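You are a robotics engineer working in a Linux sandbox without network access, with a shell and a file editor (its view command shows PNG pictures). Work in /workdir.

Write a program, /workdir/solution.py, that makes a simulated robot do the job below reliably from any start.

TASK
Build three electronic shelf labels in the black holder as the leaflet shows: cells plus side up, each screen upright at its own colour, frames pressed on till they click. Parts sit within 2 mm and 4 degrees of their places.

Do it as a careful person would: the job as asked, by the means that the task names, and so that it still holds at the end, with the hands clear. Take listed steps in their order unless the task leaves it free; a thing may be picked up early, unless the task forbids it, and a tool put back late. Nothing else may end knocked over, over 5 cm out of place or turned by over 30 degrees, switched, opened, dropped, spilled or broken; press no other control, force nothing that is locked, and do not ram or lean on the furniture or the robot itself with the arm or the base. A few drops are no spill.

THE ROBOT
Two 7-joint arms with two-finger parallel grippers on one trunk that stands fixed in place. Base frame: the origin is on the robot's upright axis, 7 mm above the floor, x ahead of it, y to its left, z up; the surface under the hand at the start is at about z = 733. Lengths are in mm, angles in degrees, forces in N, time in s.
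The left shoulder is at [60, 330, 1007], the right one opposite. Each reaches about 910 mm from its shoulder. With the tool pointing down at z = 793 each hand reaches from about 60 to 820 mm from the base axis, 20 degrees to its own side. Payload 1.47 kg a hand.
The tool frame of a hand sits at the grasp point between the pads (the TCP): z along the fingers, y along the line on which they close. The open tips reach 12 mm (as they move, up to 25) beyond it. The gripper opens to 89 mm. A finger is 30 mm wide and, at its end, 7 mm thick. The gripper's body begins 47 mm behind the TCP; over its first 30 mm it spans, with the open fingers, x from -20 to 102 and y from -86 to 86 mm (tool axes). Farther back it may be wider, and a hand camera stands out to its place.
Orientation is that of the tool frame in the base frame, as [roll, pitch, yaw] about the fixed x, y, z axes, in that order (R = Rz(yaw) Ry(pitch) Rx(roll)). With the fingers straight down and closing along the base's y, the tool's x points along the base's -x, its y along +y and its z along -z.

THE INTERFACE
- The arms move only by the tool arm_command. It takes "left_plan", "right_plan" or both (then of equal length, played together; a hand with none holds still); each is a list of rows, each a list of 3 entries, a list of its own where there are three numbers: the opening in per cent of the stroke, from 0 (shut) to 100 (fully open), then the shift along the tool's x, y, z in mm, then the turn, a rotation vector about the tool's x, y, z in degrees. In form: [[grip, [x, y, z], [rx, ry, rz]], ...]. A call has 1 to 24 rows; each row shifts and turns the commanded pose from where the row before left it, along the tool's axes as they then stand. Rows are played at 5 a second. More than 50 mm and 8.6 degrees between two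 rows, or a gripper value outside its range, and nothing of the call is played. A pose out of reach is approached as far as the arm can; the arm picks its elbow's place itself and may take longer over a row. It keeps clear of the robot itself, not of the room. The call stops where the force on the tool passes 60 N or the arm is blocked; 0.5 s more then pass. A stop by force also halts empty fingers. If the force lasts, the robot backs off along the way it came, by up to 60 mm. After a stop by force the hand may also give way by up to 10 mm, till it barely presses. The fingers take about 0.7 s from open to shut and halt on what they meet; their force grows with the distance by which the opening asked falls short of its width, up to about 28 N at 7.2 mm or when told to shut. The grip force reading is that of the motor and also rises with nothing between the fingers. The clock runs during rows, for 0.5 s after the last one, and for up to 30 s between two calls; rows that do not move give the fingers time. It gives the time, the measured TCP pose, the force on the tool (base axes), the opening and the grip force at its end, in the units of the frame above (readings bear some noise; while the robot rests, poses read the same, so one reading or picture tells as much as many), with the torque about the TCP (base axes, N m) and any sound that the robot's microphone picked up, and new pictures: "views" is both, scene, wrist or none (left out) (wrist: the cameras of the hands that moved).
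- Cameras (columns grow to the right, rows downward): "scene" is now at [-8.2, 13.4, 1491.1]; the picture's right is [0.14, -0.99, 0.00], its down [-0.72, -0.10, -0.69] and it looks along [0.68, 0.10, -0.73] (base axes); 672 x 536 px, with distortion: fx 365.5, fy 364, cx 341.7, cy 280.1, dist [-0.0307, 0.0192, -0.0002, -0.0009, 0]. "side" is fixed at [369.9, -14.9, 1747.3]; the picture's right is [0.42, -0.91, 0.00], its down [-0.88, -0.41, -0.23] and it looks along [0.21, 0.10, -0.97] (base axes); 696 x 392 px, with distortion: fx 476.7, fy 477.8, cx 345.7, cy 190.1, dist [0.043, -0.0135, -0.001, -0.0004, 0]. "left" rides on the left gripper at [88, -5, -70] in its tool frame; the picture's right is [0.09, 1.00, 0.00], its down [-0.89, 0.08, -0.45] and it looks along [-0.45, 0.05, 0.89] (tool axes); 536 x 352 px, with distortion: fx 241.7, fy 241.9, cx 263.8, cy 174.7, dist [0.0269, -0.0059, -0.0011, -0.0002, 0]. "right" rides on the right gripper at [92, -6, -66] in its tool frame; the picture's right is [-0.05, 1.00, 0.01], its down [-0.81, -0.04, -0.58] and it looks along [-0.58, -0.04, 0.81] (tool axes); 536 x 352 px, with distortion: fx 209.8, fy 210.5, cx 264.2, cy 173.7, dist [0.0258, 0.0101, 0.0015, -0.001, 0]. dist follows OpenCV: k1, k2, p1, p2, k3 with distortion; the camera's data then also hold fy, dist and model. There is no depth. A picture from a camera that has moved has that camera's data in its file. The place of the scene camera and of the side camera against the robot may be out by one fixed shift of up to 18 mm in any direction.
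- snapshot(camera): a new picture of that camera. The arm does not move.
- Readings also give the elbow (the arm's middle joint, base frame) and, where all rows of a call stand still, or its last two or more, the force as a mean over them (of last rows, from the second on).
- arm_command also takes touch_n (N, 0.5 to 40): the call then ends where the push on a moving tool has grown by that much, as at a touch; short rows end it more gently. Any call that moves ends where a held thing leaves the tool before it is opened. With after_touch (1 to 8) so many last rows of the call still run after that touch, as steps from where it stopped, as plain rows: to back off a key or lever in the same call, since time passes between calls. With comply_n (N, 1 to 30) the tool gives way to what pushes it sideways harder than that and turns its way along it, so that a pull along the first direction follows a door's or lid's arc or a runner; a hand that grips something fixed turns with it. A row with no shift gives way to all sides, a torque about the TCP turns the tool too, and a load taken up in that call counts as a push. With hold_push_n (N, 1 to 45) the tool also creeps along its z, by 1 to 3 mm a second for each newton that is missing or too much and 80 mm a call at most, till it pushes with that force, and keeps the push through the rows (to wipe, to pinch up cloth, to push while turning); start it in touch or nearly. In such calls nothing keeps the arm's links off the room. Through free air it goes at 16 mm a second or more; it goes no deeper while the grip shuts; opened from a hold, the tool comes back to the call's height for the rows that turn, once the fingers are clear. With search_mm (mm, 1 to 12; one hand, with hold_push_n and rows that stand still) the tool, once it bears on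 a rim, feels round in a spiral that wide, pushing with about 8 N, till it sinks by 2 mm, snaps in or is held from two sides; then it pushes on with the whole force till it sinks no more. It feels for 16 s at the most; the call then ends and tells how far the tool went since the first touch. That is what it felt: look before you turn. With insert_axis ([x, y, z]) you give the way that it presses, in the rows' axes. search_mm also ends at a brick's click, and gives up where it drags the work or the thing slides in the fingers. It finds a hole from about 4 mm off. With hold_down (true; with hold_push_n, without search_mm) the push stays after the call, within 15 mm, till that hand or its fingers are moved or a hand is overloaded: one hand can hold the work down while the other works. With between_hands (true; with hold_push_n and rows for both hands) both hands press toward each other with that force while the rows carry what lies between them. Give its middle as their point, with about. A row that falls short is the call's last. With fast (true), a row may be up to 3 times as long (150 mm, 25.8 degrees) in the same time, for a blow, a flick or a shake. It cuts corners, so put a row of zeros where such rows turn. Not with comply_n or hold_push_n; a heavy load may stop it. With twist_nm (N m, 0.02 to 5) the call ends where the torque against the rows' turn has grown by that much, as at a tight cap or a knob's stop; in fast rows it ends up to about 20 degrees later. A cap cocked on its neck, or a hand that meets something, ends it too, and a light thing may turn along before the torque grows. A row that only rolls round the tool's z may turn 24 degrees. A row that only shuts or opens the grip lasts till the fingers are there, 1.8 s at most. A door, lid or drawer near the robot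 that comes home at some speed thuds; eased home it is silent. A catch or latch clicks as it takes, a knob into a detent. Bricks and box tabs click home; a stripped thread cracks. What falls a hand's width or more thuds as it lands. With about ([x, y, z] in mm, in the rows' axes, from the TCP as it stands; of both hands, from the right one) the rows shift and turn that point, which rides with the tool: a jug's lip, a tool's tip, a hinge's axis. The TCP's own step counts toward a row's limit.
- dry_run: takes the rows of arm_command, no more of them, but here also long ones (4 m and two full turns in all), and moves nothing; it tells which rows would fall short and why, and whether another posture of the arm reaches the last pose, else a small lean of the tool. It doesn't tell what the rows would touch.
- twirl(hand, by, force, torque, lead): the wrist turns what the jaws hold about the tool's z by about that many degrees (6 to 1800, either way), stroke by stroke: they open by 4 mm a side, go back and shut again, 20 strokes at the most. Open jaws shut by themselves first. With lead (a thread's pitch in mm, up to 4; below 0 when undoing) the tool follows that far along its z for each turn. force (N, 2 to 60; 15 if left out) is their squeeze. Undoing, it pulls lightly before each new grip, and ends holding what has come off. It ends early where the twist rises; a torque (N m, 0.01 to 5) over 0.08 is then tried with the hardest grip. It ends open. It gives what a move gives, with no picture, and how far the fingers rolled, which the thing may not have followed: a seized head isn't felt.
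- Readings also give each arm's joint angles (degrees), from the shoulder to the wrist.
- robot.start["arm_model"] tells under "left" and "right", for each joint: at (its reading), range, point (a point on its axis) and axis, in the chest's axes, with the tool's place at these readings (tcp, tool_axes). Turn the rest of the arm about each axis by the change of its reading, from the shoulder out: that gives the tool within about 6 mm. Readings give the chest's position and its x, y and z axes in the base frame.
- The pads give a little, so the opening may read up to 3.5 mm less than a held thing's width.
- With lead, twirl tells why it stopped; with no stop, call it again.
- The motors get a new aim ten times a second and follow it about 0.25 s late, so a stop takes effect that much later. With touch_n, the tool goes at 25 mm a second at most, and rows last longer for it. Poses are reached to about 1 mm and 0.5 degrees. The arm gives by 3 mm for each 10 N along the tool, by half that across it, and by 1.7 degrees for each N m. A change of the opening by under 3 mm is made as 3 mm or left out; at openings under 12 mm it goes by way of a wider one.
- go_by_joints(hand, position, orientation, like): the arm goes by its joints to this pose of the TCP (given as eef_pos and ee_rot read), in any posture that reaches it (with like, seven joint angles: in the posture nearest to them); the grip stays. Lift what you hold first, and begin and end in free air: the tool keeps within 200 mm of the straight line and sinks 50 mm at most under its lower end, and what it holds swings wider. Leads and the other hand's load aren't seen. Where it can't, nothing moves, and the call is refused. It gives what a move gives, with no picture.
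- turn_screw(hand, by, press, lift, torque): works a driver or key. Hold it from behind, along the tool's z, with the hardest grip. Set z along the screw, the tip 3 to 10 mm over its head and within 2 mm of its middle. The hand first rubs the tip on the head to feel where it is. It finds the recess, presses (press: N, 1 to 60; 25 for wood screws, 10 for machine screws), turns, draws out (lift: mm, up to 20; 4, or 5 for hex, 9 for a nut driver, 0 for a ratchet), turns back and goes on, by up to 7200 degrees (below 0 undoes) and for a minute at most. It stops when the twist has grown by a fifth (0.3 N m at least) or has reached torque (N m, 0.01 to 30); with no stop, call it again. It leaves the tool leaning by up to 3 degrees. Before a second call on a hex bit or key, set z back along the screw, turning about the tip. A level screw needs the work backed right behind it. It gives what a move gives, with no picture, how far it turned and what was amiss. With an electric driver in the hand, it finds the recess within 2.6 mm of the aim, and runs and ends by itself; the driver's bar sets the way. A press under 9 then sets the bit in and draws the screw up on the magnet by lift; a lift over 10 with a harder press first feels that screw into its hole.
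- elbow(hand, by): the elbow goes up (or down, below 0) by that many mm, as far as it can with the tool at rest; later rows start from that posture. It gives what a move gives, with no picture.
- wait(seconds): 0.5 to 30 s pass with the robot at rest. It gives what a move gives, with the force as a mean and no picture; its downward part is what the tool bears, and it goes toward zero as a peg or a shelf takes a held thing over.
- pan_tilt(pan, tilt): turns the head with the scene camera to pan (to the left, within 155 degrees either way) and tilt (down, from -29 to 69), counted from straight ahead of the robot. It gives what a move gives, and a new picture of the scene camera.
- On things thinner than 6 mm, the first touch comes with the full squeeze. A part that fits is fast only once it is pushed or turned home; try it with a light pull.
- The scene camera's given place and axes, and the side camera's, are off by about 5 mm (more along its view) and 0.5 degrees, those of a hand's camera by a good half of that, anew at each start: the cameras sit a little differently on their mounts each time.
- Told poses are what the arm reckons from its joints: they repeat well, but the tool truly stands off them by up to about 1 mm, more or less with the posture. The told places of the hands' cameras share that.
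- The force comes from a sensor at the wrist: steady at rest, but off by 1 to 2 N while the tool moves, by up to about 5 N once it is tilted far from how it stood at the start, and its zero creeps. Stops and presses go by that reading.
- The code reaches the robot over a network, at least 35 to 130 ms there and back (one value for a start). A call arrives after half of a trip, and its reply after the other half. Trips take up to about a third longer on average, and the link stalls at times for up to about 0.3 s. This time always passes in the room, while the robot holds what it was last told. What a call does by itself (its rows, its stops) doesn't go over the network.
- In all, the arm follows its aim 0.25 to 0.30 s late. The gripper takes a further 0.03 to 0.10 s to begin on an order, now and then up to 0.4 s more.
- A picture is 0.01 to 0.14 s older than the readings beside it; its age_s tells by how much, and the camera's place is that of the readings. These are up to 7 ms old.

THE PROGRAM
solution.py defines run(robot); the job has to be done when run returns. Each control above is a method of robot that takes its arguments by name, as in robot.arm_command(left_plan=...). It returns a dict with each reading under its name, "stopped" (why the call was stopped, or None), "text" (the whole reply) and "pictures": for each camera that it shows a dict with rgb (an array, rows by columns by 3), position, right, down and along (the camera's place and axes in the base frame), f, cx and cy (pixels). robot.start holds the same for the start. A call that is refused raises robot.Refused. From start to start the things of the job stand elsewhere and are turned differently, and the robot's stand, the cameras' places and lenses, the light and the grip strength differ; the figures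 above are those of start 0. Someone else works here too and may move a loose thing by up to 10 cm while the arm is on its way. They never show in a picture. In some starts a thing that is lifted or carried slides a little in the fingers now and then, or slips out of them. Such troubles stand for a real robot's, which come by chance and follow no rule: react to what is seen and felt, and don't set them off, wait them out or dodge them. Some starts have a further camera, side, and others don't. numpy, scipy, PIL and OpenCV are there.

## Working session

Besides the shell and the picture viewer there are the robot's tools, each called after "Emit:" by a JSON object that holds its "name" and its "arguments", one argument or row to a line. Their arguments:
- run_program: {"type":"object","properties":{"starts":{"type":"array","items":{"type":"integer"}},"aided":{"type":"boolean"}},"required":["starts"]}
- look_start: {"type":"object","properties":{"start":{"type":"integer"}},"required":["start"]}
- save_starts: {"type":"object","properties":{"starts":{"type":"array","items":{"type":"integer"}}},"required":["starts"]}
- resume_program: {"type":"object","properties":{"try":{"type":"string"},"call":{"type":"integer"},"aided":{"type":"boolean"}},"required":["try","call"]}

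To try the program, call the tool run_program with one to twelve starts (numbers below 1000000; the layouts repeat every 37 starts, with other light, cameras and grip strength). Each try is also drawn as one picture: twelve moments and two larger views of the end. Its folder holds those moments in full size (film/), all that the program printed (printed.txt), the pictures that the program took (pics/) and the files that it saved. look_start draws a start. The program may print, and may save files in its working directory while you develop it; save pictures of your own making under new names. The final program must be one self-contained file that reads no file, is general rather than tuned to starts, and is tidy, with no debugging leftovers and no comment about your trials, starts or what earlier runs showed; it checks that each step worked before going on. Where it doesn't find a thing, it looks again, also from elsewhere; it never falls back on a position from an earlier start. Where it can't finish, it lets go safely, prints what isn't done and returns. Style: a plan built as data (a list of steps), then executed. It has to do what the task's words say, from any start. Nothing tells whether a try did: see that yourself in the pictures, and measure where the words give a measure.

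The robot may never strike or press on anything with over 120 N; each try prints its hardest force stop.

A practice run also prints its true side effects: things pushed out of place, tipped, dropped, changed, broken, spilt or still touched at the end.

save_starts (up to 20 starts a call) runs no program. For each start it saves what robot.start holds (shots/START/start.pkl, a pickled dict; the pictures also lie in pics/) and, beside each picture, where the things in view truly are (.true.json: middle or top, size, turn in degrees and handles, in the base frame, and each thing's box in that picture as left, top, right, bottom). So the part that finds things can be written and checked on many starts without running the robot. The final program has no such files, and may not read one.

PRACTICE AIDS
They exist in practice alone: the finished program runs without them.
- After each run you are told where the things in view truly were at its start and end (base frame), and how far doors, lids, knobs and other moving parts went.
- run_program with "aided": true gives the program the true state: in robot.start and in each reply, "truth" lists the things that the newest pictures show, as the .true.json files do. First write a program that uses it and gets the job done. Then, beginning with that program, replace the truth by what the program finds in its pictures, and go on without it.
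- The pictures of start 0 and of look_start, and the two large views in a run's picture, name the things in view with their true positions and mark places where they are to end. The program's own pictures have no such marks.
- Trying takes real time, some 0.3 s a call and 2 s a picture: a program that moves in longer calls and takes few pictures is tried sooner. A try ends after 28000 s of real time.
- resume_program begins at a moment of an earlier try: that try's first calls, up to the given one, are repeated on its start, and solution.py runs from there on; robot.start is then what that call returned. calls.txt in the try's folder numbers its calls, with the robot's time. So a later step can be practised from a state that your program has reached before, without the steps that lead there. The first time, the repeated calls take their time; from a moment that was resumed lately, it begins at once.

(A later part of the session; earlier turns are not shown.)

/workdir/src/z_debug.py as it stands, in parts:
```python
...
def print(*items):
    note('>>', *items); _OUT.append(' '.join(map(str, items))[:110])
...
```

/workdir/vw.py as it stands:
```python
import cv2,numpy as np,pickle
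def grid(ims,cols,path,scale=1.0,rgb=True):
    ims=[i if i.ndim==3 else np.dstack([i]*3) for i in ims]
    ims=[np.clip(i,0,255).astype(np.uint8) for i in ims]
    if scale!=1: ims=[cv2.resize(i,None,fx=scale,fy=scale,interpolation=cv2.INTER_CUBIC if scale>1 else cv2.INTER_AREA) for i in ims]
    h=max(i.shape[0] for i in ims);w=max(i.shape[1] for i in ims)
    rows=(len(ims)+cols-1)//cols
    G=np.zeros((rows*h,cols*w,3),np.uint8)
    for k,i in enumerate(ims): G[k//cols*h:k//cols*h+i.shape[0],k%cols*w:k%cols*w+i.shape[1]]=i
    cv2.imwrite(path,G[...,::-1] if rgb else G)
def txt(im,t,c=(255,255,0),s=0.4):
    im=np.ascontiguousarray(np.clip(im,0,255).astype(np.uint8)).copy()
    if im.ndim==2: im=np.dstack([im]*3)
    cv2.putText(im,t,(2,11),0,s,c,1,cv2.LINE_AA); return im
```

```bash
cd /workdir && cat solution.py | sed -n 1000,1481p
```

```text
        built_in = any(np.linalg.norm(at - far.pose.at) < 4 for at in self.built_in(shape))
        if far.quality > SURE and self.shows(view, shape, far, part.colour) and not built_in:
            pose = far.pose if shape.period else Pose(far.pose.at, leg.start.axes)
            hand.move(self.carried(pose @ leg.grip, leg.width))
            hand.try_move((pose @ leg.grip).shifted(12 * UP), step=4, touch_n=4)
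            view = hand.look()
            near = fit(view, shape, far.pose, self.scale, (1, 1, 0.3, 0, 0, 1), 2)
            if near.quality < 0.5:
                near = locate(view, shape, far.pose, self.scale)
            if near.quality > 0.5 and apart(near.pose.at, pose.at) < 4:
                self.forget(shape, part.pose.at)
                return pose.shifted((near.pose.at - pose.at) / 2)
        self.forget(shape, part.pose.at)
        self.mirages.append(part.pose.at)
        self.take_stock(view, shape, part.pose.at, 130)
        return None

    def pick(self, part, leg):
        """Take the part up. False if it lies otherwise than was thought; what was seen is then remembered."""
        hand, shape = leg.hand, leg.shape
        pose = self.approach(part, leg)
        if pose is None:
            return False
        if not self.grasp(leg, pose):
            self.balks, self.jaw_heading = self.balks + 1, pose.yaw + 68
            if self.balks % 2 and not shape.period and self.lies_flat(shape, pose):
                pose = self.dislodge(leg, pose)
            self.remember(shape, part._replace(pose=pose, quality=LIKELY))
            hand.move(self.carried(hand.aim, leg.width), step=8)
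            self.look_around(pose.at, hand, shape)
            raise Setback('the fingers did not catch the part')
        self.balks = 0
        self.held, self.held_part = leg._replace(start=pose, grip=pose.inverse() @ hand.pose), part
        if shape.period == 180 and not self.astray(pose):
            self.free_spots.append(pose.at[:2])
        hand.move(hand.aim.shifted(6 * UP), self.carried(pose.levelled() @ leg.grip, leg.width), step=6)
        return True

    def grasp(self, leg, pose):
        """Lower the open fingers round the part, as far as they can go, and shut them; True if they hold it."""
        hand, take, normal = leg.hand, pose @ leg.grip, pose.axes[:, 2]
        flat = self.lies_flat(leg.shape, pose)
        if hand.try_move(take.shifted(10 * normal), take.shifted(-4 * flat * normal), step=1 if flat else 2, touch_n=3):
            hand.settle(take, 0.6)
        elif pose.inverse()(hand.pose(nip(leg.width)))[2] > -3:
            return False
        hand.set_opening(0)
        caught = abs(hand.opening - leg.width) < 2.5
        if not caught:
            hand.set_opening(leg.width + FINGER_PLAY)
        return caught

    def dislodge(self, leg, pose):
        """Draw a hemmed-in cell toward the open table, or to the middle of the shell it lies in; give its pose."""
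        hand, axes = leg.hand, leg.hand.aim.axes
        hand.move(self.carried(hand.aim, leg.width), self.lookout(hand.aim, leg.width))
        shift = 22 * toward(open_ways(hand.look(), pose.at, self.scale)[self.balks // 2 % 6])
        for bay in BAYS:
            shell = self.seat_pose(Seat('shell', bay, 0), hand.holder)
            if (abs(shell.inverse()(pose.at)[:2]) < (SHELL.length / 2, SHELL.width / 2)).all():
                shift = (shell.at - pose.at) * (1, 1, 0)
        self.jaw_heading = self.holder.yaw if self.on_holder(pose.at) else heading_of(shift)
        tool = Pose(pose.at - axes @ nip(0), axes)
        hand.set_opening(0)
        hand.move(self.carried(tool, 0))
        hand.feel_down(tool.shifted(-4 * UP), 2)
        hand.draw(shift)
        return pose.shifted(shift)

    def still_held(self):
        return abs(self.held.hand.opening - self.held.width) < 3

    def measure_grip(self, view, trust):
        """Measure how the part sits in the fingers now; True if it has slid. trust: the weight of a small change."""
        leg = self.held
        if not self.still_held():
            raise Setback('the part has slipped out of the fingers')
        expected = view.tool @ leg.grip.inverse()
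        tips = (0, -8, 8) if leg.shape.period else (0,)
        freedom = (0.5, 0.8, 2.5, 5, 0.5, 0.5) if leg.shape.period else (0.5, 0.8, 2.5, 0, 0, 0)
        fits = [fit(view, leg.shape, expected @ Pose((0, 0, sag), turn((tip, 0, 0))), self.scale, freedom, 1.5)
                for sag, tip in product((0, -2.5, -5), tips)]
        changes = [expected.inverse() @ found.pose for found in fits]
        best = np.argmax([found.quality - abs(change.at) @ (0.02, 0.02, 0.005) - 0.003 * change.tilt
                          for found, change in zip(fits, changes)])
        if fits[best].quality < 0.3:
            raise Setback('the part does not show in the fingers')
        clear = fits[best].quality > LIKELY
        slid = clear and (np.linalg.norm(changes[best].at) > 2.2 or changes[best].tilt > 5)
        pose = expected.blended(fits[best].pose, 1 if slid else trust * clear)
        self.held = leg._replace(grip=pose.inverse() @ view.tool)
        view.hide(corners(leg.shape, pose, self.scale))
        return slid

    def hover(self, pose):
        """Bring the held part over this pose and measure it once more there, for it may have slid on the way."""
        hand = self.held.hand
        hand.move(self.carried(pose @ self.held.grip, self.held.width), step=25)
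        for _ in range(3):
            hand.move((pose @ self.held.grip).shifted(self.hover_height() * UP), step=4, touch_n=4)
            if not self.measure_grip(hand.look(), 0.5):
                return

    def hover_height(self):
        return HOVER + 5 * (self.held.shape is CELL)

    def lower(self, pose):
        """Lower the hovering part till it rests; how far above the pose that is."""
        hand, put = self.held.hand, pose @ self.held.grip
        hand.settle(put.shifted(HOVER * UP), 0.35)
        gap = hand.feel_down(put.shifted(-4 * UP)) - 4
        return gap

    def let_go(self):
        leg, self.held = self.held, None
        leg.hand.set_opening(leg.width + 7)
        leg.hand.move(self.carried(leg.hand.aim, leg.width), step=8)

    def set_aside(self, pose):
        """Set the held part down outside the holder."""
        leg = self.held
        put = pose @ leg.grip
        leg.hand.move(self.carried(leg.hand.aim, leg.width), self.carried(put, leg.width), step=25)
        if leg.hand.try_move(put.shifted(HOVER * UP), step=3, touch_n=3):
            self.lower(pose)
        self.remember(leg.shape, self.held_part._replace(pose=pose, quality=1.0))
        self.let_go()

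    def spots_for(self, shape):
        """The places on the table that parts have left free, at the height of this part's top."""
        taken = [part.pose.at for parts in self.loose.values() for part in parts if part.quality > SURE]
        return [np.append(spot, self.table_height + shape.height * self.scale) for spot in self.free_spots
                if all(apart(spot, at) > 45 for at in taken)]

    def recover(self):
        """After a setback: put back what is still held, or look for what has slipped out."""
        leg = self.held
        if leg and self.still_held():
            spots = self.spots_for(leg.shape) if self.astray(leg.start) else []
            spot = min(spots, key=lambda spot: apart(spot, leg.start.at), default=leg.start.at)
            try:
                self.set_aside(Pose(spot, spin(leg.start.yaw)))
            except Setback:
                if self.held and self.still_held():
                    leg.hand.feel_down(leg.hand.aim.shifted((self.table_height - leg.hand.aim.at[2]) * UP))
        if self.held:
            place = (leg.hand.pose @ leg.grip.inverse()).at
            if not self.still_held():
                leg.hand.try_move(leg.hand.aim.shifted(10 * UP))
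            self.let_go()
            self.look_around(place, leg.hand, leg.shape)


# ---------------------------------------------------------------- building

TAMPING = {'cell': (15, 24, 34, 46), 'screen': (5, 10)}
GRIPPED_PRESS = (9, 16, 22, 28)
TOP_PRESS = (27, 36, 44, 50, 55)
NUDGES = ((0, 0), (0, 1), (0, -1), (1, 0), (-1, 0))


class Builder(Handler):
    """Takes parts to their seats and checks them there."""

    def __init__(self, robot):
        super().__init__(robot)
        self.clicked = set()

    def start_pose(self, shape, part):
        """A cell is taken with the hand pointing outward, which keeps the wrist over the cleared work place."""
        if shape.period:
            return part.pose
        return Pose(part.pose.at, spin(heading_of(part.pose.at - self.holder((0, -500, 0))) - 90))

    def choose_part(self, seat):
        """The loose part for this seat: one astray on the holder, else the one that the other seats can spare best."""
        shape, colour = SHAPES[seat.kind], self.colour_for(seat)
        others = [self.seat_pose(other) for other in SEATS
                  if other.kind == seat.kind and other != seat and other not in self.filled and colour is None]

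        def candidates():
            return [part for part in self.loose[seat.kind]
                    if part.colour == colour and all(apart(part.pose.at, other.at) > 3 for other in others)]

        def carrying_cost(part, end):
            ways = legs(self.ready, shape, self.scale, self.start_pose(shape, part), end)
            return min([leg.cost for leg in ways] + [2 * STOPOVER_COST])

        if not candidates() and shape is CELL:
            self.seek_cell()
        elif not candidates():
            self.survey(seat.kind)
        parts = candidates()
        if not parts:
            raise Setback('no such part is to be seen')
        for part in parts:
            if self.on_holder(part.pose.at):
                return part
        ends = [self.seat_pose(seat)] + others[:len(parts) - 1]
        doubts = np.array([200 * max(0.75 - part.quality, 0) for part in parts])
        costs = np.array([[carrying_cost(part, end) for part in parts] for end in ends]) + doubts
        costs[0] += doubts
        return parts[linear_sum_assignment(costs)[1][0]]

    def choose_leg(self, shape, part, end, direct=True):
        """The cheapest carry that the arm can follow, to the end or to a stopover. A grasp that balked is varied."""
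        start = self.start_pose(shape, part)
        across = shape.period and self.balks % 3 == 2
        if self.balks and not shape.period:
            start = start.spun(wrap(self.jaw_heading - start.yaw, 180))
        lean = USUAL_LEAN + 6 * (self.balks > 0)
        choices = legs(self.ready, shape, self.scale, start, end, best_lean=lean)[:8] if direct and not across else []
        if len(choices) < 8 or choices[0].cost > 3:
            spots = self.spots_for(shape) + [start.at] * (not self.astray(start) and not across)
            sides = CROSSWISE if across else LENGTHWISE + CROSSWISE
            choices += stopover_legs(self.ready, shape, self.scale, start, end, spots, sides)[:8]
        for leg in filter(self.feasible, sorted(choices, key=lambda leg: leg.cost)):
            return leg
        self.balks, self.jaw_heading = self.balks + 1, start.yaw + 68
        self.mirages.append(start.at)
        self.forget(shape, part.pose.at)
        raise Setback('the part is out of reach')

    def seek_cell(self):
        """Look for a missing cell. One that lies minus side up is taken to a free spot and turned over."""
        if not self.loose['disc']:
            self.survey('cell', 'disc')
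        if self.loose['cell'] or not self.loose['disc']:
            return
        part = self.loose['disc'][0]
        self.clear_hands()
        upending = next(filter(self.feasible, upending_legs(self.ready, self.scale, self.spots_for(DISC))), None)
        if upending is None:
            raise Setback('there is no room to turn the cell over')
        leg = self.choose_leg(DISC, part, upending.start)
        if self.pick(part, leg):
            self.set_aside(leg.end)
            self.clear_hands()
            if apart(leg.end.at, upending.start.at) < 1 and self.pick(part._replace(pose=leg.end), upending):
                self.topple(upending)

    def topple(self, leg):
        """Stand the held cell on its rim and push it over with the shut fingers."""
        hand, ahead = leg.hand, leg.start.axes[:, 1]
        self.set_aside(leg.end)
        self.forget(DISC, leg.end.at)
        push = (leg.end @ leg.grip).shifted(15 * UP)
        hand.move(hand.aim.shifted(-50 * ahead))
        hand.set_opening(0)
        hand.move(push.shifted(-50 * ahead), push, step=3, touch_n=4)
        hand.move(push.shifted(40 * UP))
        self.look_around(leg.end.at, hand, CELL, DISC)

    def measure_seat(self, view, seat, hand):
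        """The seat as this view shows it; it goes by the shell where that can be seen."""
        found = fit(view, HOLDER, hand.holder, self.scale, (2, 2, 0.3, 0, 0, 0.5))
        holder = found.pose if found.quality > SURE else hand.holder
        pose = self.seat_pose(seat, holder)
        if seat.kind != 'shell':
            bay = self.seat_pose(Seat('shell', seat.bay, 0), holder)
            shell = fit(view, SHELL, bay, self.scale, (0.5, 0.5, 0.2, 0, 0, 0.7), 1.5)
            if shell.quality > 0.4:
                pose = shell.pose @ bay.inverse() @ pose
        return pose

    def check(self, view, seat, hand):
        """How far off the middle of this seat its part lies. None if it is not there: the seat then counts as open."""
        shape = SHAPES[seat.kind]
        pose = self.seat_pose(seat, fit(view, HOLDER, hand.holder, self.scale, (2, 2, 0.3, 0, 0, 0.5)).pose)
        if seat.kind in TAMPING:
            found, limit = fit(view, shape, pose, self.scale, (3, 3, 0.3, 0, 0, 3), 4), 4.0
        else:
            found, limit = locate(view, shape, pose, self.scale), 2.2
        off = pose.inverse() @ found.pose
        miss = max(apart(off.at, STILL), abs(off.at[2]) - 0.5, off.tilt, abs(off.yaw) * (shape is not CELL))
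        seated = found.quality > LIKELY and miss < limit and self.shows(view, shape, found, self.colour_for(seat))
        self.forget(shape, pose.at)
        if seated:
            self.filled.add(seat)
            return (found.pose.at - pose.at) * (1, 1, 0)
        self.filled.discard(seat)
        self.take_stock(view, shape, pose.at, 100)
        return None

    def inspect(self, seat, hand=None):
        """Whether the part sits in its seat: by sight, and for the inner parts by touch too."""
        view, hand = self.view_over(self.seat_pose(seat).at, CLOSE_LOOK, hand)
        off = self.check(view, seat, hand)
        if off is not None and seat.kind in TAMPING:
            self.doubt(seat)
            if self.tamp(seat, hand, off):
                self.forget(SHAPES[seat.kind], self.seat_pose(seat).at)
                self.filled.add(seat)
        return seat in self.filled

    def doubt(self, *seats):
        """Count the parts in these seats as loose until they have been inspected again."""
        for seat in seats:
            self.filled.discard(seat)
            self.remember(SHAPES[seat.kind], Part(self.seat_pose(seat), self.colour_for(seat), 1.0))

    def tamp(self, seat, hand, off):
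        """With shut fingers, draw a part over its seat and press it ever harder; True once it is felt to be down."""
        hand, tool = self.press_tool(seat, 0, product([hand] + self.ready, (30, 40, 20)))
        self.clear_hands(but=hand)
        hand.asked_opening = 0
        hand.move(tool.shifted(40 * UP), tool.shifted(9 * UP))
        gaps = [hand.feel_down(tool.shifted(-3 * UP), 2) - 3]
        if gaps[0] > 1 and np.linalg.norm(off) > 1.4:
            hand.draw(-off)
        for force in TAMPING[seat.kind]:
            hand.press(force)
            hand.try_move(tool.shifted((gaps[-1] + 4) * UP))
            gaps.append(hand.feel_down(tool.shifted(-3 * UP), 2) - 3)
            if not 0.35 * (len(gaps) - 1) < gaps[-1] < 3.7:
                break
        hand.try_move(tool.shifted(25 * UP))
        return gaps[-1] < 1.1

    def beneath(self, seat):
        """The seats of the layer that this one rests on."""
        return [other for other in SEATS if other.bay == seat.bay and seat not in self.clicked
                and LAYERS.index(other.kind) == LAYERS.index(seat.kind) - 1]

    @contextmanager
    def listening(self, seat, hand):
        """Note it if the part in this seat clicks while the hand works on it."""
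        clicks = hand.clicks
        try:
            yield
        finally:
            if hand.clicks > clicks and seat.kind == 'frame':
                self.clicked.add(seat)

    def place(self, seat):
        hand, shape, width, clicks = self.held.hand, self.held.shape, self.held.width, self.held.hand.clicks
        hand.move(self.lookout(self.held.end @ self.held.grip, width), step=25)
        view = hand.look()
        self.measure_grip(view, 0.7)
        if shape is not CELL and any(self.check(view, other, hand) is None for other in self.beneath(seat)):
            raise Setback('the part beneath has left its seat')
        pose = self.measure_seat(view, seat, hand).spun(self.held.end.yaw - self.holder.yaw)
        self.hover(pose)
        if shape is CELL:
            put = self.over_rim(hand, pose @ self.held.grip, width, 0.8)
            hand.move(put, step=2, touch_n=4)
            hand.settle(put, 0.25)
        elif not any(self.lower(pose @ Pose((*nudge, 0))) < 4.2 for nudge in NUDGES):
            self.doubt(*self.beneath(seat))
            raise Setback('the part does not go down into its seat')
        elif shape is FRAME and seat not in self.clicked and hand.clicks == clicks and self.still_held():
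            hand.bear_down(GRIPPED_PRESS, 2.0)
        self.let_go()

    def build_in(self, seat):
        """Bring a part to this seat, by way of stopovers if need be, and see it sit there."""
        for other in self.beneath(seat):
            self.build_in(other)
        end = self.seat_pose(seat)
        for _ in range(6):
            if seat in self.filled:
                return
            part = self.choose_part(seat)
            if apart(part.pose.at, end.at) < 4:
                if self.inspect(seat):
                    return
                part = self.choose_part(seat)
            self.clear_hands()
            leg = self.choose_leg(SHAPES[seat.kind], part, end)
            if not self.pick(part, leg):
                continue
            if apart(leg.end.at, end.at) > 1:
                in_place = apart(leg.end.at, leg.start.at) < 1
                self.set_aside(Pose(self.held.start.at if in_place else leg.end.at, leg.end.axes))
                continue
            with self.listening(seat, leg.hand):
                self.place(seat)
            if self.inspect(seat, leg.hand):
                return
        raise Setback('the part is not in its seat')

    def press_tool(self, seat, opening, choices):
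        """The first of these (hand, lean) choices that reaches the top of the seated part: the hand and its pose."""
        for hand, lean in choices:
            tool = nip_at(self.seat_pose(seat, hand.holder).at, hand.holder.yaw + 90, lean, opening)
            if np.isfinite(strain(hand, tool)) and hand.can_follow([tool.shifted(40 * UP), tool]):
                return hand, tool
        raise Setback('the part cannot be reached for pressing')

    def press_top(self, seat):
        """Press the frame ever harder, with a finger tip on each of its ends, till it clicks.

        The hand leans far, since a hard push along open fingers folds their tips.
        """
        opening = (FRAME.length - 17) * self.scale
        self.clear_hands()
        hands = sorted(self.ready, key=lambda hand: apart(hand.shoulder, self.seat_pose(seat).at))
        hand, tool = self.press_tool(seat, opening, [(hand, lean) for lean in (62, 55, 48, 40) for hand in hands])
        hand.asked_opening = opening
        hand.move(hand.overhead(tool), tool.shifted(15 * UP))
        for force in TOP_PRESS:
            with self.listening(seat, hand):
                hand.set_opening(opening)
                hand.settle(tool.shifted(9 * UP), 0.5)
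                proud = hand.feel_down(tool.shifted(-4 * UP), 2) - 4 > 5.5
                if not proud:
                    hand.press(force)
                hand.set_opening(opening + 22)
                hand.try_move(tool.shifted(12 * UP), step=6)
            if seat in self.clicked or proud:
                break
        self.clear_hands()

    def press_home(self, seat):
        """Have the frame click and see that the label sits in the holder. A frame that will not click is refitted."""
        self.build_in(seat)
        if seat not in self.clicked:
            self.press_top(seat)
        if not self.inspect(seat):
            raise Setback('the frame has left its seat')
        if seat not in self.clicked:
            self.take_off(seat)
            raise Setback('the frame did not click')

    def take_off(self, seat):
        """Lay the frame aside to get at what lies beneath. If that leaves the bay bare, it is fast after all."""
        self.doubt(seat)
        part = self.choose_part(seat)
        self.clear_hands()
        leg = self.choose_leg(FRAME, part, part.pose, direct=False)
        if not self.pick(part, leg):
            return
        leg.hand.move(stand_off(leg.hand.aim, 0), step=25)
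        bay = self.seat_pose(seat._replace(kind='shell'), leg.hand.holder)
        if unevenness(patch(leg.hand.look(), bay, self.scale, (-20, 20), (-5, 10))) < 0.07:
            self.clicked.add(seat)
            self.held = self.held._replace(end=self.held.start)
            self.place(seat)
            self.doubt(seat)
        else:
            self.doubt(*self.beneath(seat))
            self.set_aside(leg.end)


# ---------------------------------------------------------------- the plan

Step = namedtuple('Step', 'name action arguments')
PLAN = [
    Step('move the hands aside', Builder.clear_hands, ()),
    Step('find the holder', Builder.find_holder, ()),
    Step('measure the left hand against the holder', Builder.calibrate, ('left',)),
    Step('measure the right hand against the holder', Builder.calibrate, ('right',)),
    Step('look over the parts', Builder.survey, LAYERS),
    *(Step(f'fit a {seat.kind} in label {seat.bay + 2}', Builder.build_in, (seat,)) for seat in SEATS),
    *(Step(f'press frame {seat.bay + 2} home', Builder.press_home, (seat,)) for seat in SEATS if seat.kind == 'frame'),
]
TIDY_UP = [Step('free the fingers', Builder.recover, ()), PLAN[0]]
ATTEMPTS = 12


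def attempt(robot, builder, step):
    try:
        step.action(builder, *step.arguments)
    except (Setback, robot.Refused) as trouble:
        print(f'{step.name}: {trouble}')
        return False
    return True


def run(robot):
    builder = Builder(robot)
    for number, step in enumerate(PLAN):
        for _ in range(ATTEMPTS):
            done = attempt(robot, builder, step)
            for chore in TIDY_UP:
                attempt(robot, builder, chore)
            if done:
                break
        else:
            print('Not done:', '; '.join(later.name for later in PLAN[number:]))
            return
    print('All three labels are built and their frames have clicked.')
```

View /workdir/runs/051_start421/film.png

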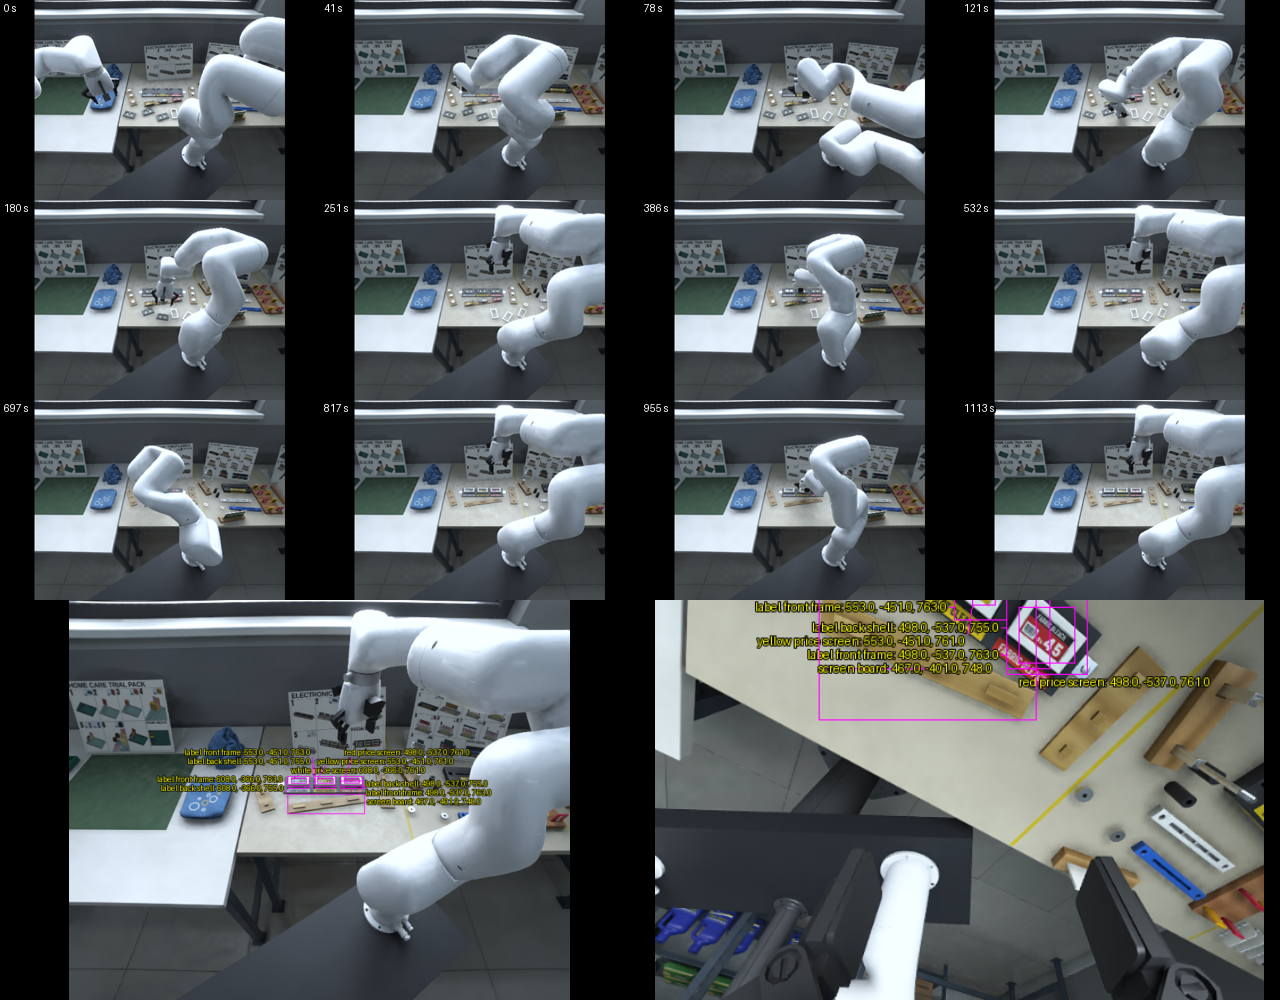

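```bash
cd /workdir && wc -l runs/051_start421/calls.txt && tail -150 runs/051_start421/calls.txt | cut -c1-170; ls runs/051_start421/pics | tail -40
```

```text
800 runs/051_start421/calls.txt
651 880.0 s arm_command
652 881.0 s arm_command
653 882.3 s arm_command
654 883.3 s arm_command
655 886.6 s arm_command
656 888.3 s arm_command
657 889.3 s arm_command
658 890.8 s arm_command
659 892.0 s arm_command
660 893.2 s arm_command
661 894.2 s arm_command
662 897.5 s arm_command
663 899.2 s arm_command
664 900.4 s arm_command
665 901.6 s arm_command
666 902.9 s arm_command
667 904.3 s arm_command
668 905.4 s arm_command
669 906.4 s arm_command
670 909.8 s arm_command
671 911.0 s arm_command
672 912.3 s arm_command
673 913.5 s arm_command
674 914.7 s arm_command
675 918.7 s arm_command
676 921.0 s arm_command
677 922.6 s arm_command
678 922.7 s snapshot
679 928.2 s arm_command
680 928.3 s dry_run
681 932.2 s arm_command
682 933.0 s arm_command
683 933.1 s snapshot
684 934.3 s arm_command
685 935.1 s arm_command
686 935.9 s arm_command
687 936.0 s snapshot
688 938.0 s arm_command
689 939.0 s arm_command
690 941.2 s arm_command
691 942.0 s arm_command
692 942.1 s snapshot
693 948.0 s arm_command
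694 948.1 s dry_run
695 951.8 s arm_command
696 953.5 s arm_command
697 953.7 s snapshot
698 954.9 s arm_command
699 955.7 s arm_command
700 956.6 s arm_command
701 956.7 s snapshot
702 958.5 s arm_command
703 959.5 s arm_command
704 960.8 s arm_command
705 961.6 s arm_command
706 961.8 s snapshot
707 967.5 s arm_command
708 971.5 s go_by_joints
709 972.0 s dry_run
710 975.9 s arm_command
711 976.7 s arm_command
712 976.9 s snapshot
713 978.0 s arm_command
714 978.9 s arm_command
715 979.7 s arm_command
716 979.8 s snapshot
717 981.9 s arm_command
718 983.6 s arm_command
719 985.1 s arm_command
720 988.5 s arm_command
721 990.8 s arm_command
722 991.8 s arm_command
723 992.8 s arm_command
724 996.2 s arm_command
725 997.4 s arm_command
726 999.0 s arm_command
727 1002.7 s arm_command
728 1002.8 s dry_run
729 1007.0 s arm_command
730 1007.8 s arm_command
731 1008.0 s snapshot
732 1009.8 s arm_command
733 1011.7 s arm_command
734 1012.5 s arm_command
735 1012.6 s snapshot
736 1014.9 s arm_command
737 1016.1 s arm_command
738 1018.1 s arm_command
739 1021.1 s arm_command
740 1022.0 s arm_command
741 1022.1 s snapshot
742 1023.6 s arm_command
743 1024.4 s arm_command
744 1025.2 s arm_command
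745 1025.4 s snapshot
746 1026.5 s arm_command
747 1029.9 s arm_command
748 1030.7 s arm_command
749 1031.5 s arm_command
750 1032.5 s arm_command
751 1033.3 s arm_command
752 1034.5 s arm_command
753 1035.6 s arm_command
754 1037.4 s arm_command
755 1039.0 s arm_command
756 1039.1 s snapshot
757 1042.4 s arm_command
758 1042.5 s dry_run
759 1046.6 s arm_command
760 1047.6 s arm_command
761 1048.6 s arm_command
762 1051.4 s arm_command
763 1053.1 s arm_command
764 1054.6 s arm_command
765 1055.8 s arm_command
766 1056.8 s arm_command
767 1060.9 s arm_command
768 1063.2 s arm_command
769 1064.0 s arm_command
770 1064.1 s snapshot
771 1067.4 s arm_command
772 1068.8 s go_by_joints
773 1068.9 s dry_run
774 1073.0 s arm_command
775 1074.0 s arm_command
776 1075.0 s arm_command
777 1077.6 s arm_command
778 1078.7 s arm_command
779 1079.7 s arm_command
780 1081.1 s arm_command
781 1082.2 s arm_command
782 1083.4 s arm_command
783 1084.6 s arm_command
784 1087.6 s arm_command
785 1088.6 s arm_command
786 1089.6 s arm_command
787 1090.9 s arm_command
788 1091.9 s arm_command
789 1093.2 s arm_command
790 1094.2 s arm_command
791 1097.3 s arm_command
792 1098.8 s arm_command
793 1100.1 s arm_command
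794 1101.3 s arm_command
795 1102.4 s arm_command
796 1106.6 s arm_command
797 1109.1 s arm_command
798 1109.9 s arm_command
799 1110.0 s snapshot
800 1113.3 s arm_command
645_right.json
645_right.png
649_right.json
649_right.png
662_right.json
662_right.png
687_right.json
687_right.png
732_right.json
732_right.png
737_right.json
737_right.png
741_right.json
741_right.png
746_right.json
746_right.png
751_right.json
751_right.png
756_right.json
756_right.png
761_right.json
761_right.png
767_right.json
767_right.png
771_right.json
771_right.png
787_right.json
787_right.png
791_right.json
791_right.png
797_right.json
797_right.png
801_right.json
801_right.png
812_right.json
812_right.png
827_right.json
827_right.png
856_right.json
856_right.png
```

```bash
cd /workdir && cmp solution.py final.py; python3 - <<'E'
import cv2,glob
from vw import *
fs=sorted(glob.glob('runs/051_start421/pics/*.png'))[-20:]
ims=[txt(cv2.imread(f),f.split('/')[-1]) for f in fs]
grid(ims,4,'/tmp/g421.png',scale=0.85,rgb=False)
E
```

```text
(no output)
```

View /tmp/g421.png

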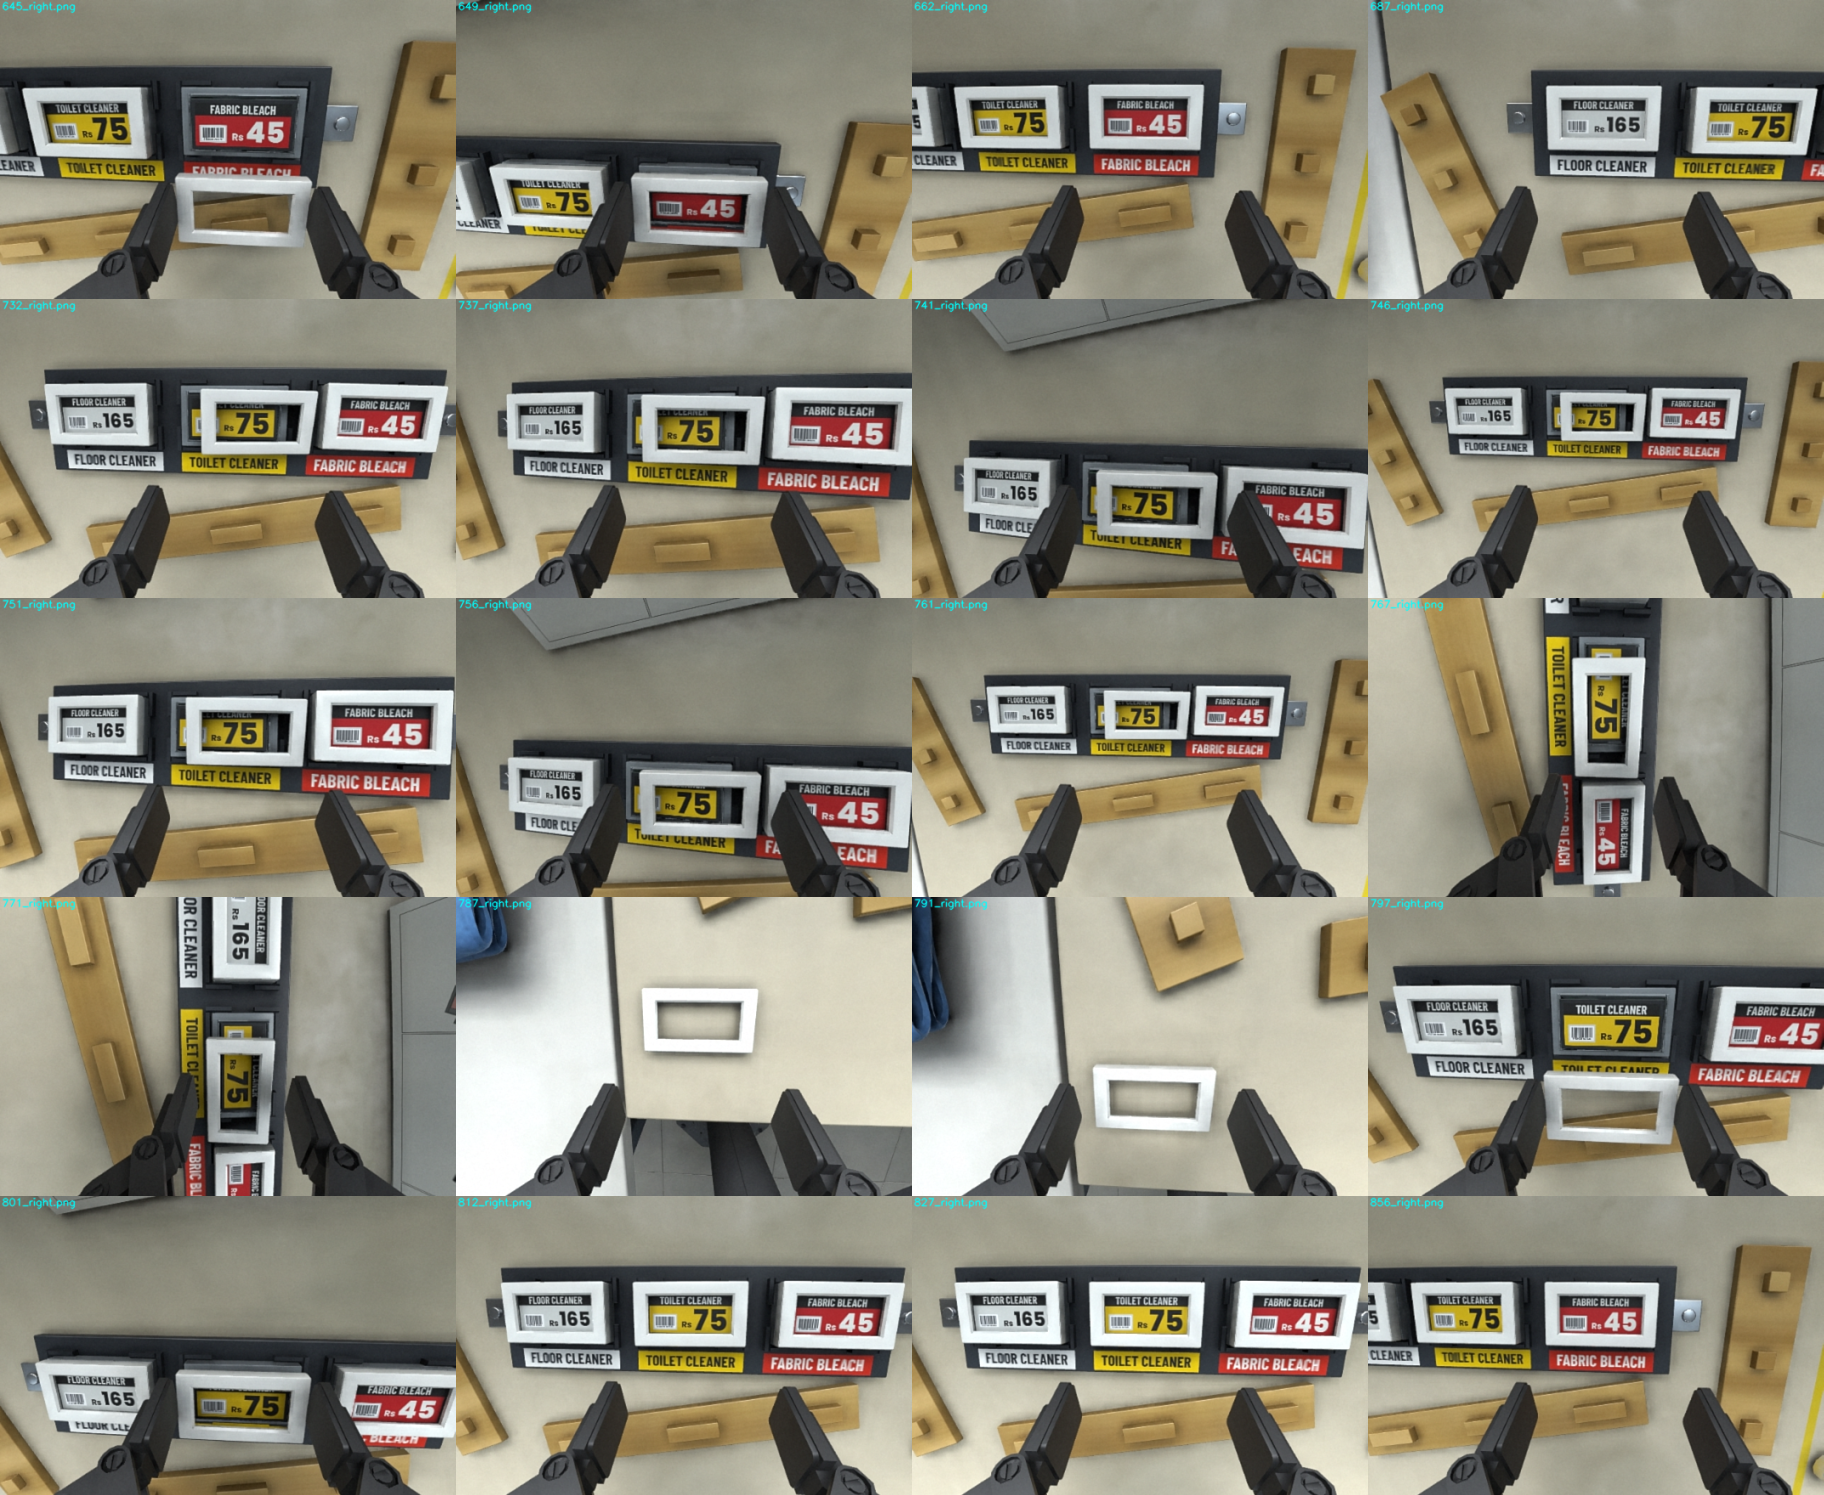

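```bash
cd /workdir && python3 - <<'E'
import cv2,glob
from vw import *
ims=[]
for d in sorted(glob.glob('runs/051_start*'))+['runs/050_start384']:
    fs=sorted(glob.glob(d+'/pics/*.png'),key=lambda f:int(f.split('/')[-1].split('_')[0]))
    f=fs[-2]
    ims.append(txt(cv2.imread(f)[30:260],d.split('/')[-1]+' '+f.split('/')[-1]))
    print(d,open(d+'/printed.txt').read().strip().replace('\n',' | '), open(d+'/solution.py').read()==open('solution.py').read())
grid(ims,3,'/tmp/gends.png',scale=1.1,rgb=False)
E
```

```text
runs/051_start421 press frame 2 home: the frame has left its seat | press frame 2 home: the fingers did not catch the part | press frame 2 home: the fingers did not catch the part | All three labels are built and their frames have clicked. True
runs/051_start428 All three labels are built and their frames have clicked. True
runs/051_start435 All three labels are built and their frames have clicked. True
runs/051_start437 All three labels are built and their frames have clicked. True
runs/051_start440 All three labels are built and their frames have clicked. True
runs/051_start466 All three labels are built and their frames have clicked. True
runs/051_start468 All three labels are built and their frames have clicked. True
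runs/051_start470 All three labels are built and their frames have clicked. True
runs/051_start471 All three labels are built and their frames have clicked. True
runs/051_start473 All three labels are built and their frames have clicked. True
runs/051_start478 All three labels are built and their frames have clicked. True
runs/051_start494 All three labels are built and their frames have clicked. True
runs/050_start384 All three labels are built and their frames have clicked. True
```

View /tmp/gends.png

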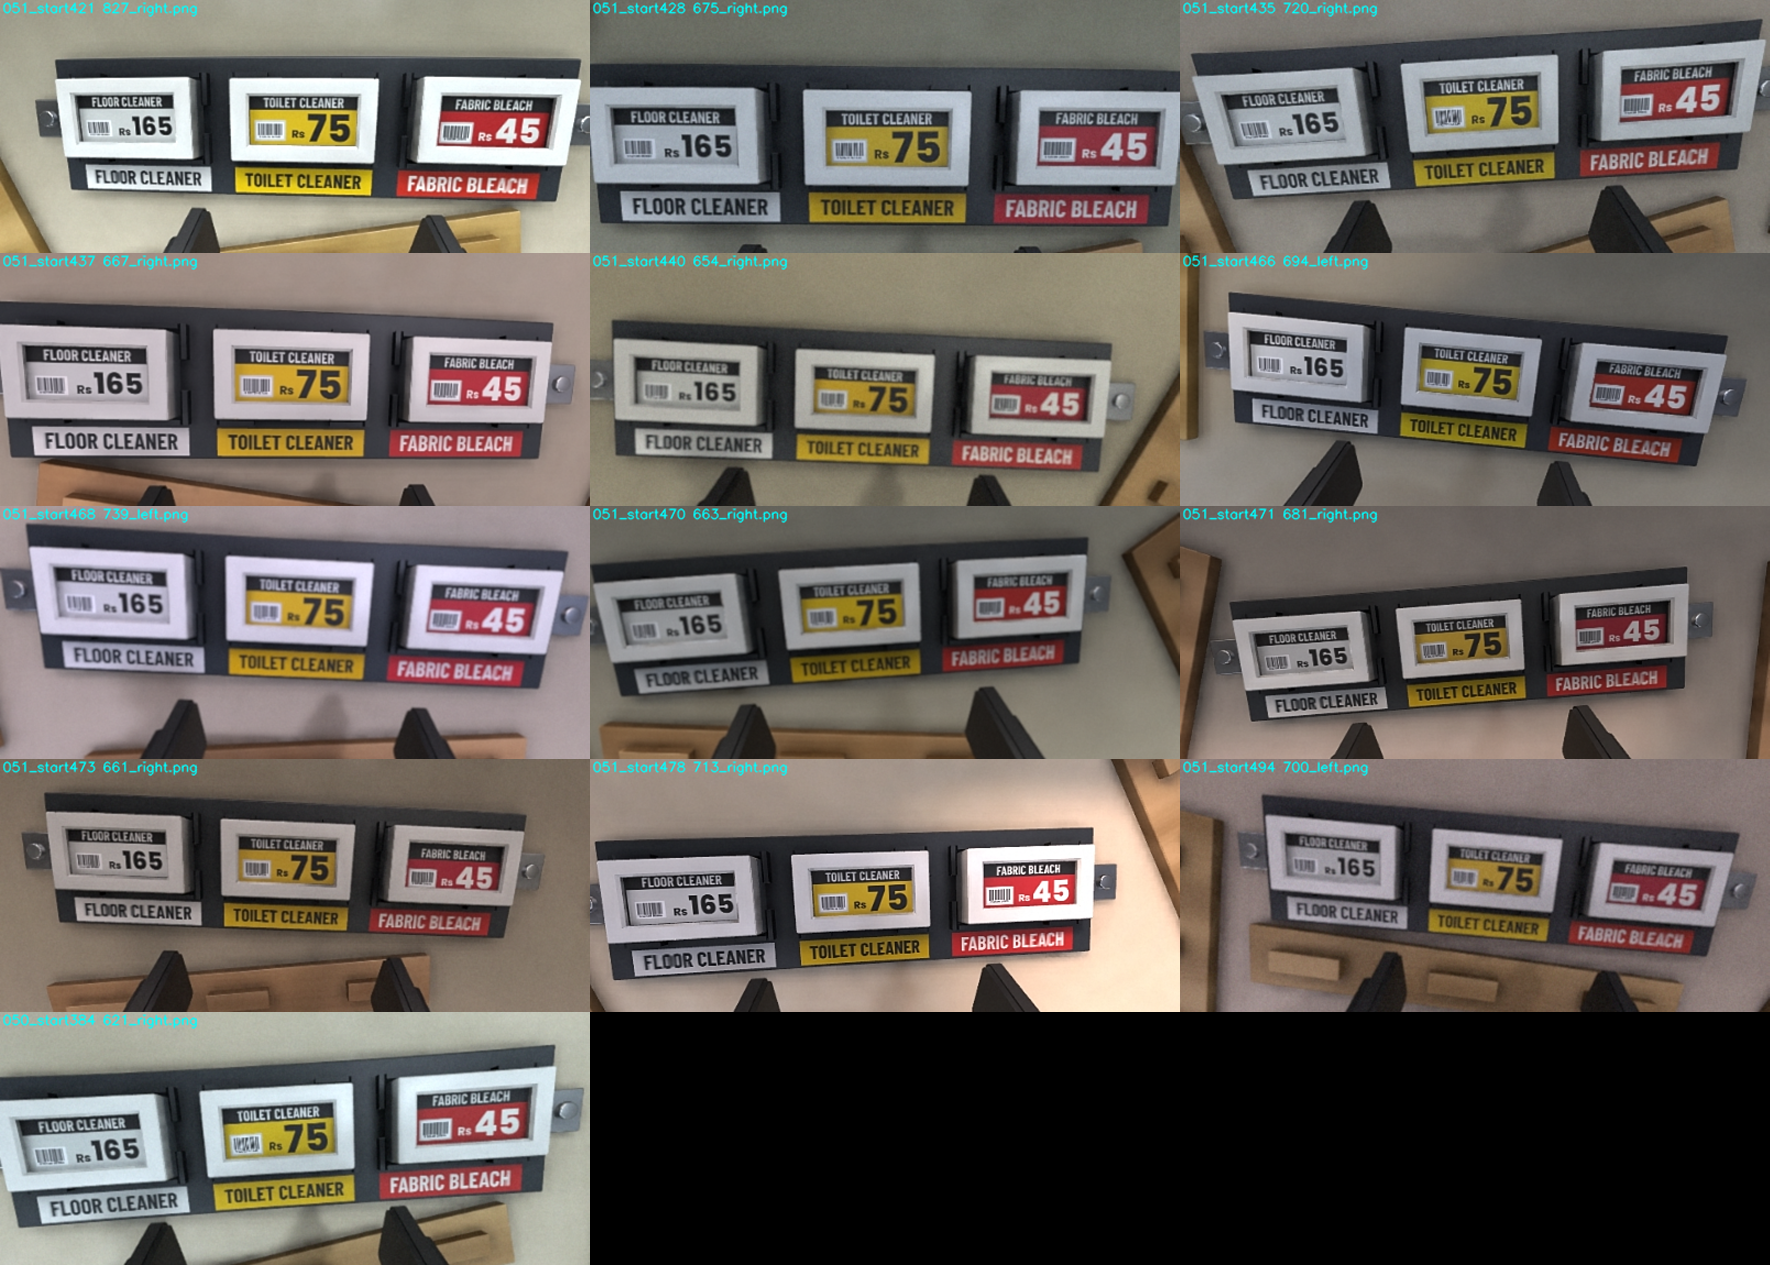

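```bash
cd /workdir && python3 - <<'E'
import cv2,glob,json,numpy as np
from vw import *
for s in ('470','494'):
    d='runs/051_start'+s
    fs=sorted(glob.glob(d+'/pics/*.png'),key=lambda f:int(f.split('/')[-1].split('_')[0]))
    n=len(fs)
    sel=fs[n-42:n-18]
    grid([txt(cv2.imread(f),s+' '+f.split('/')[-1]) for f in sel],5,f'/tmp/c{s}.png',scale=0.7,rgb=False)
E
```

```text
(no output)
```

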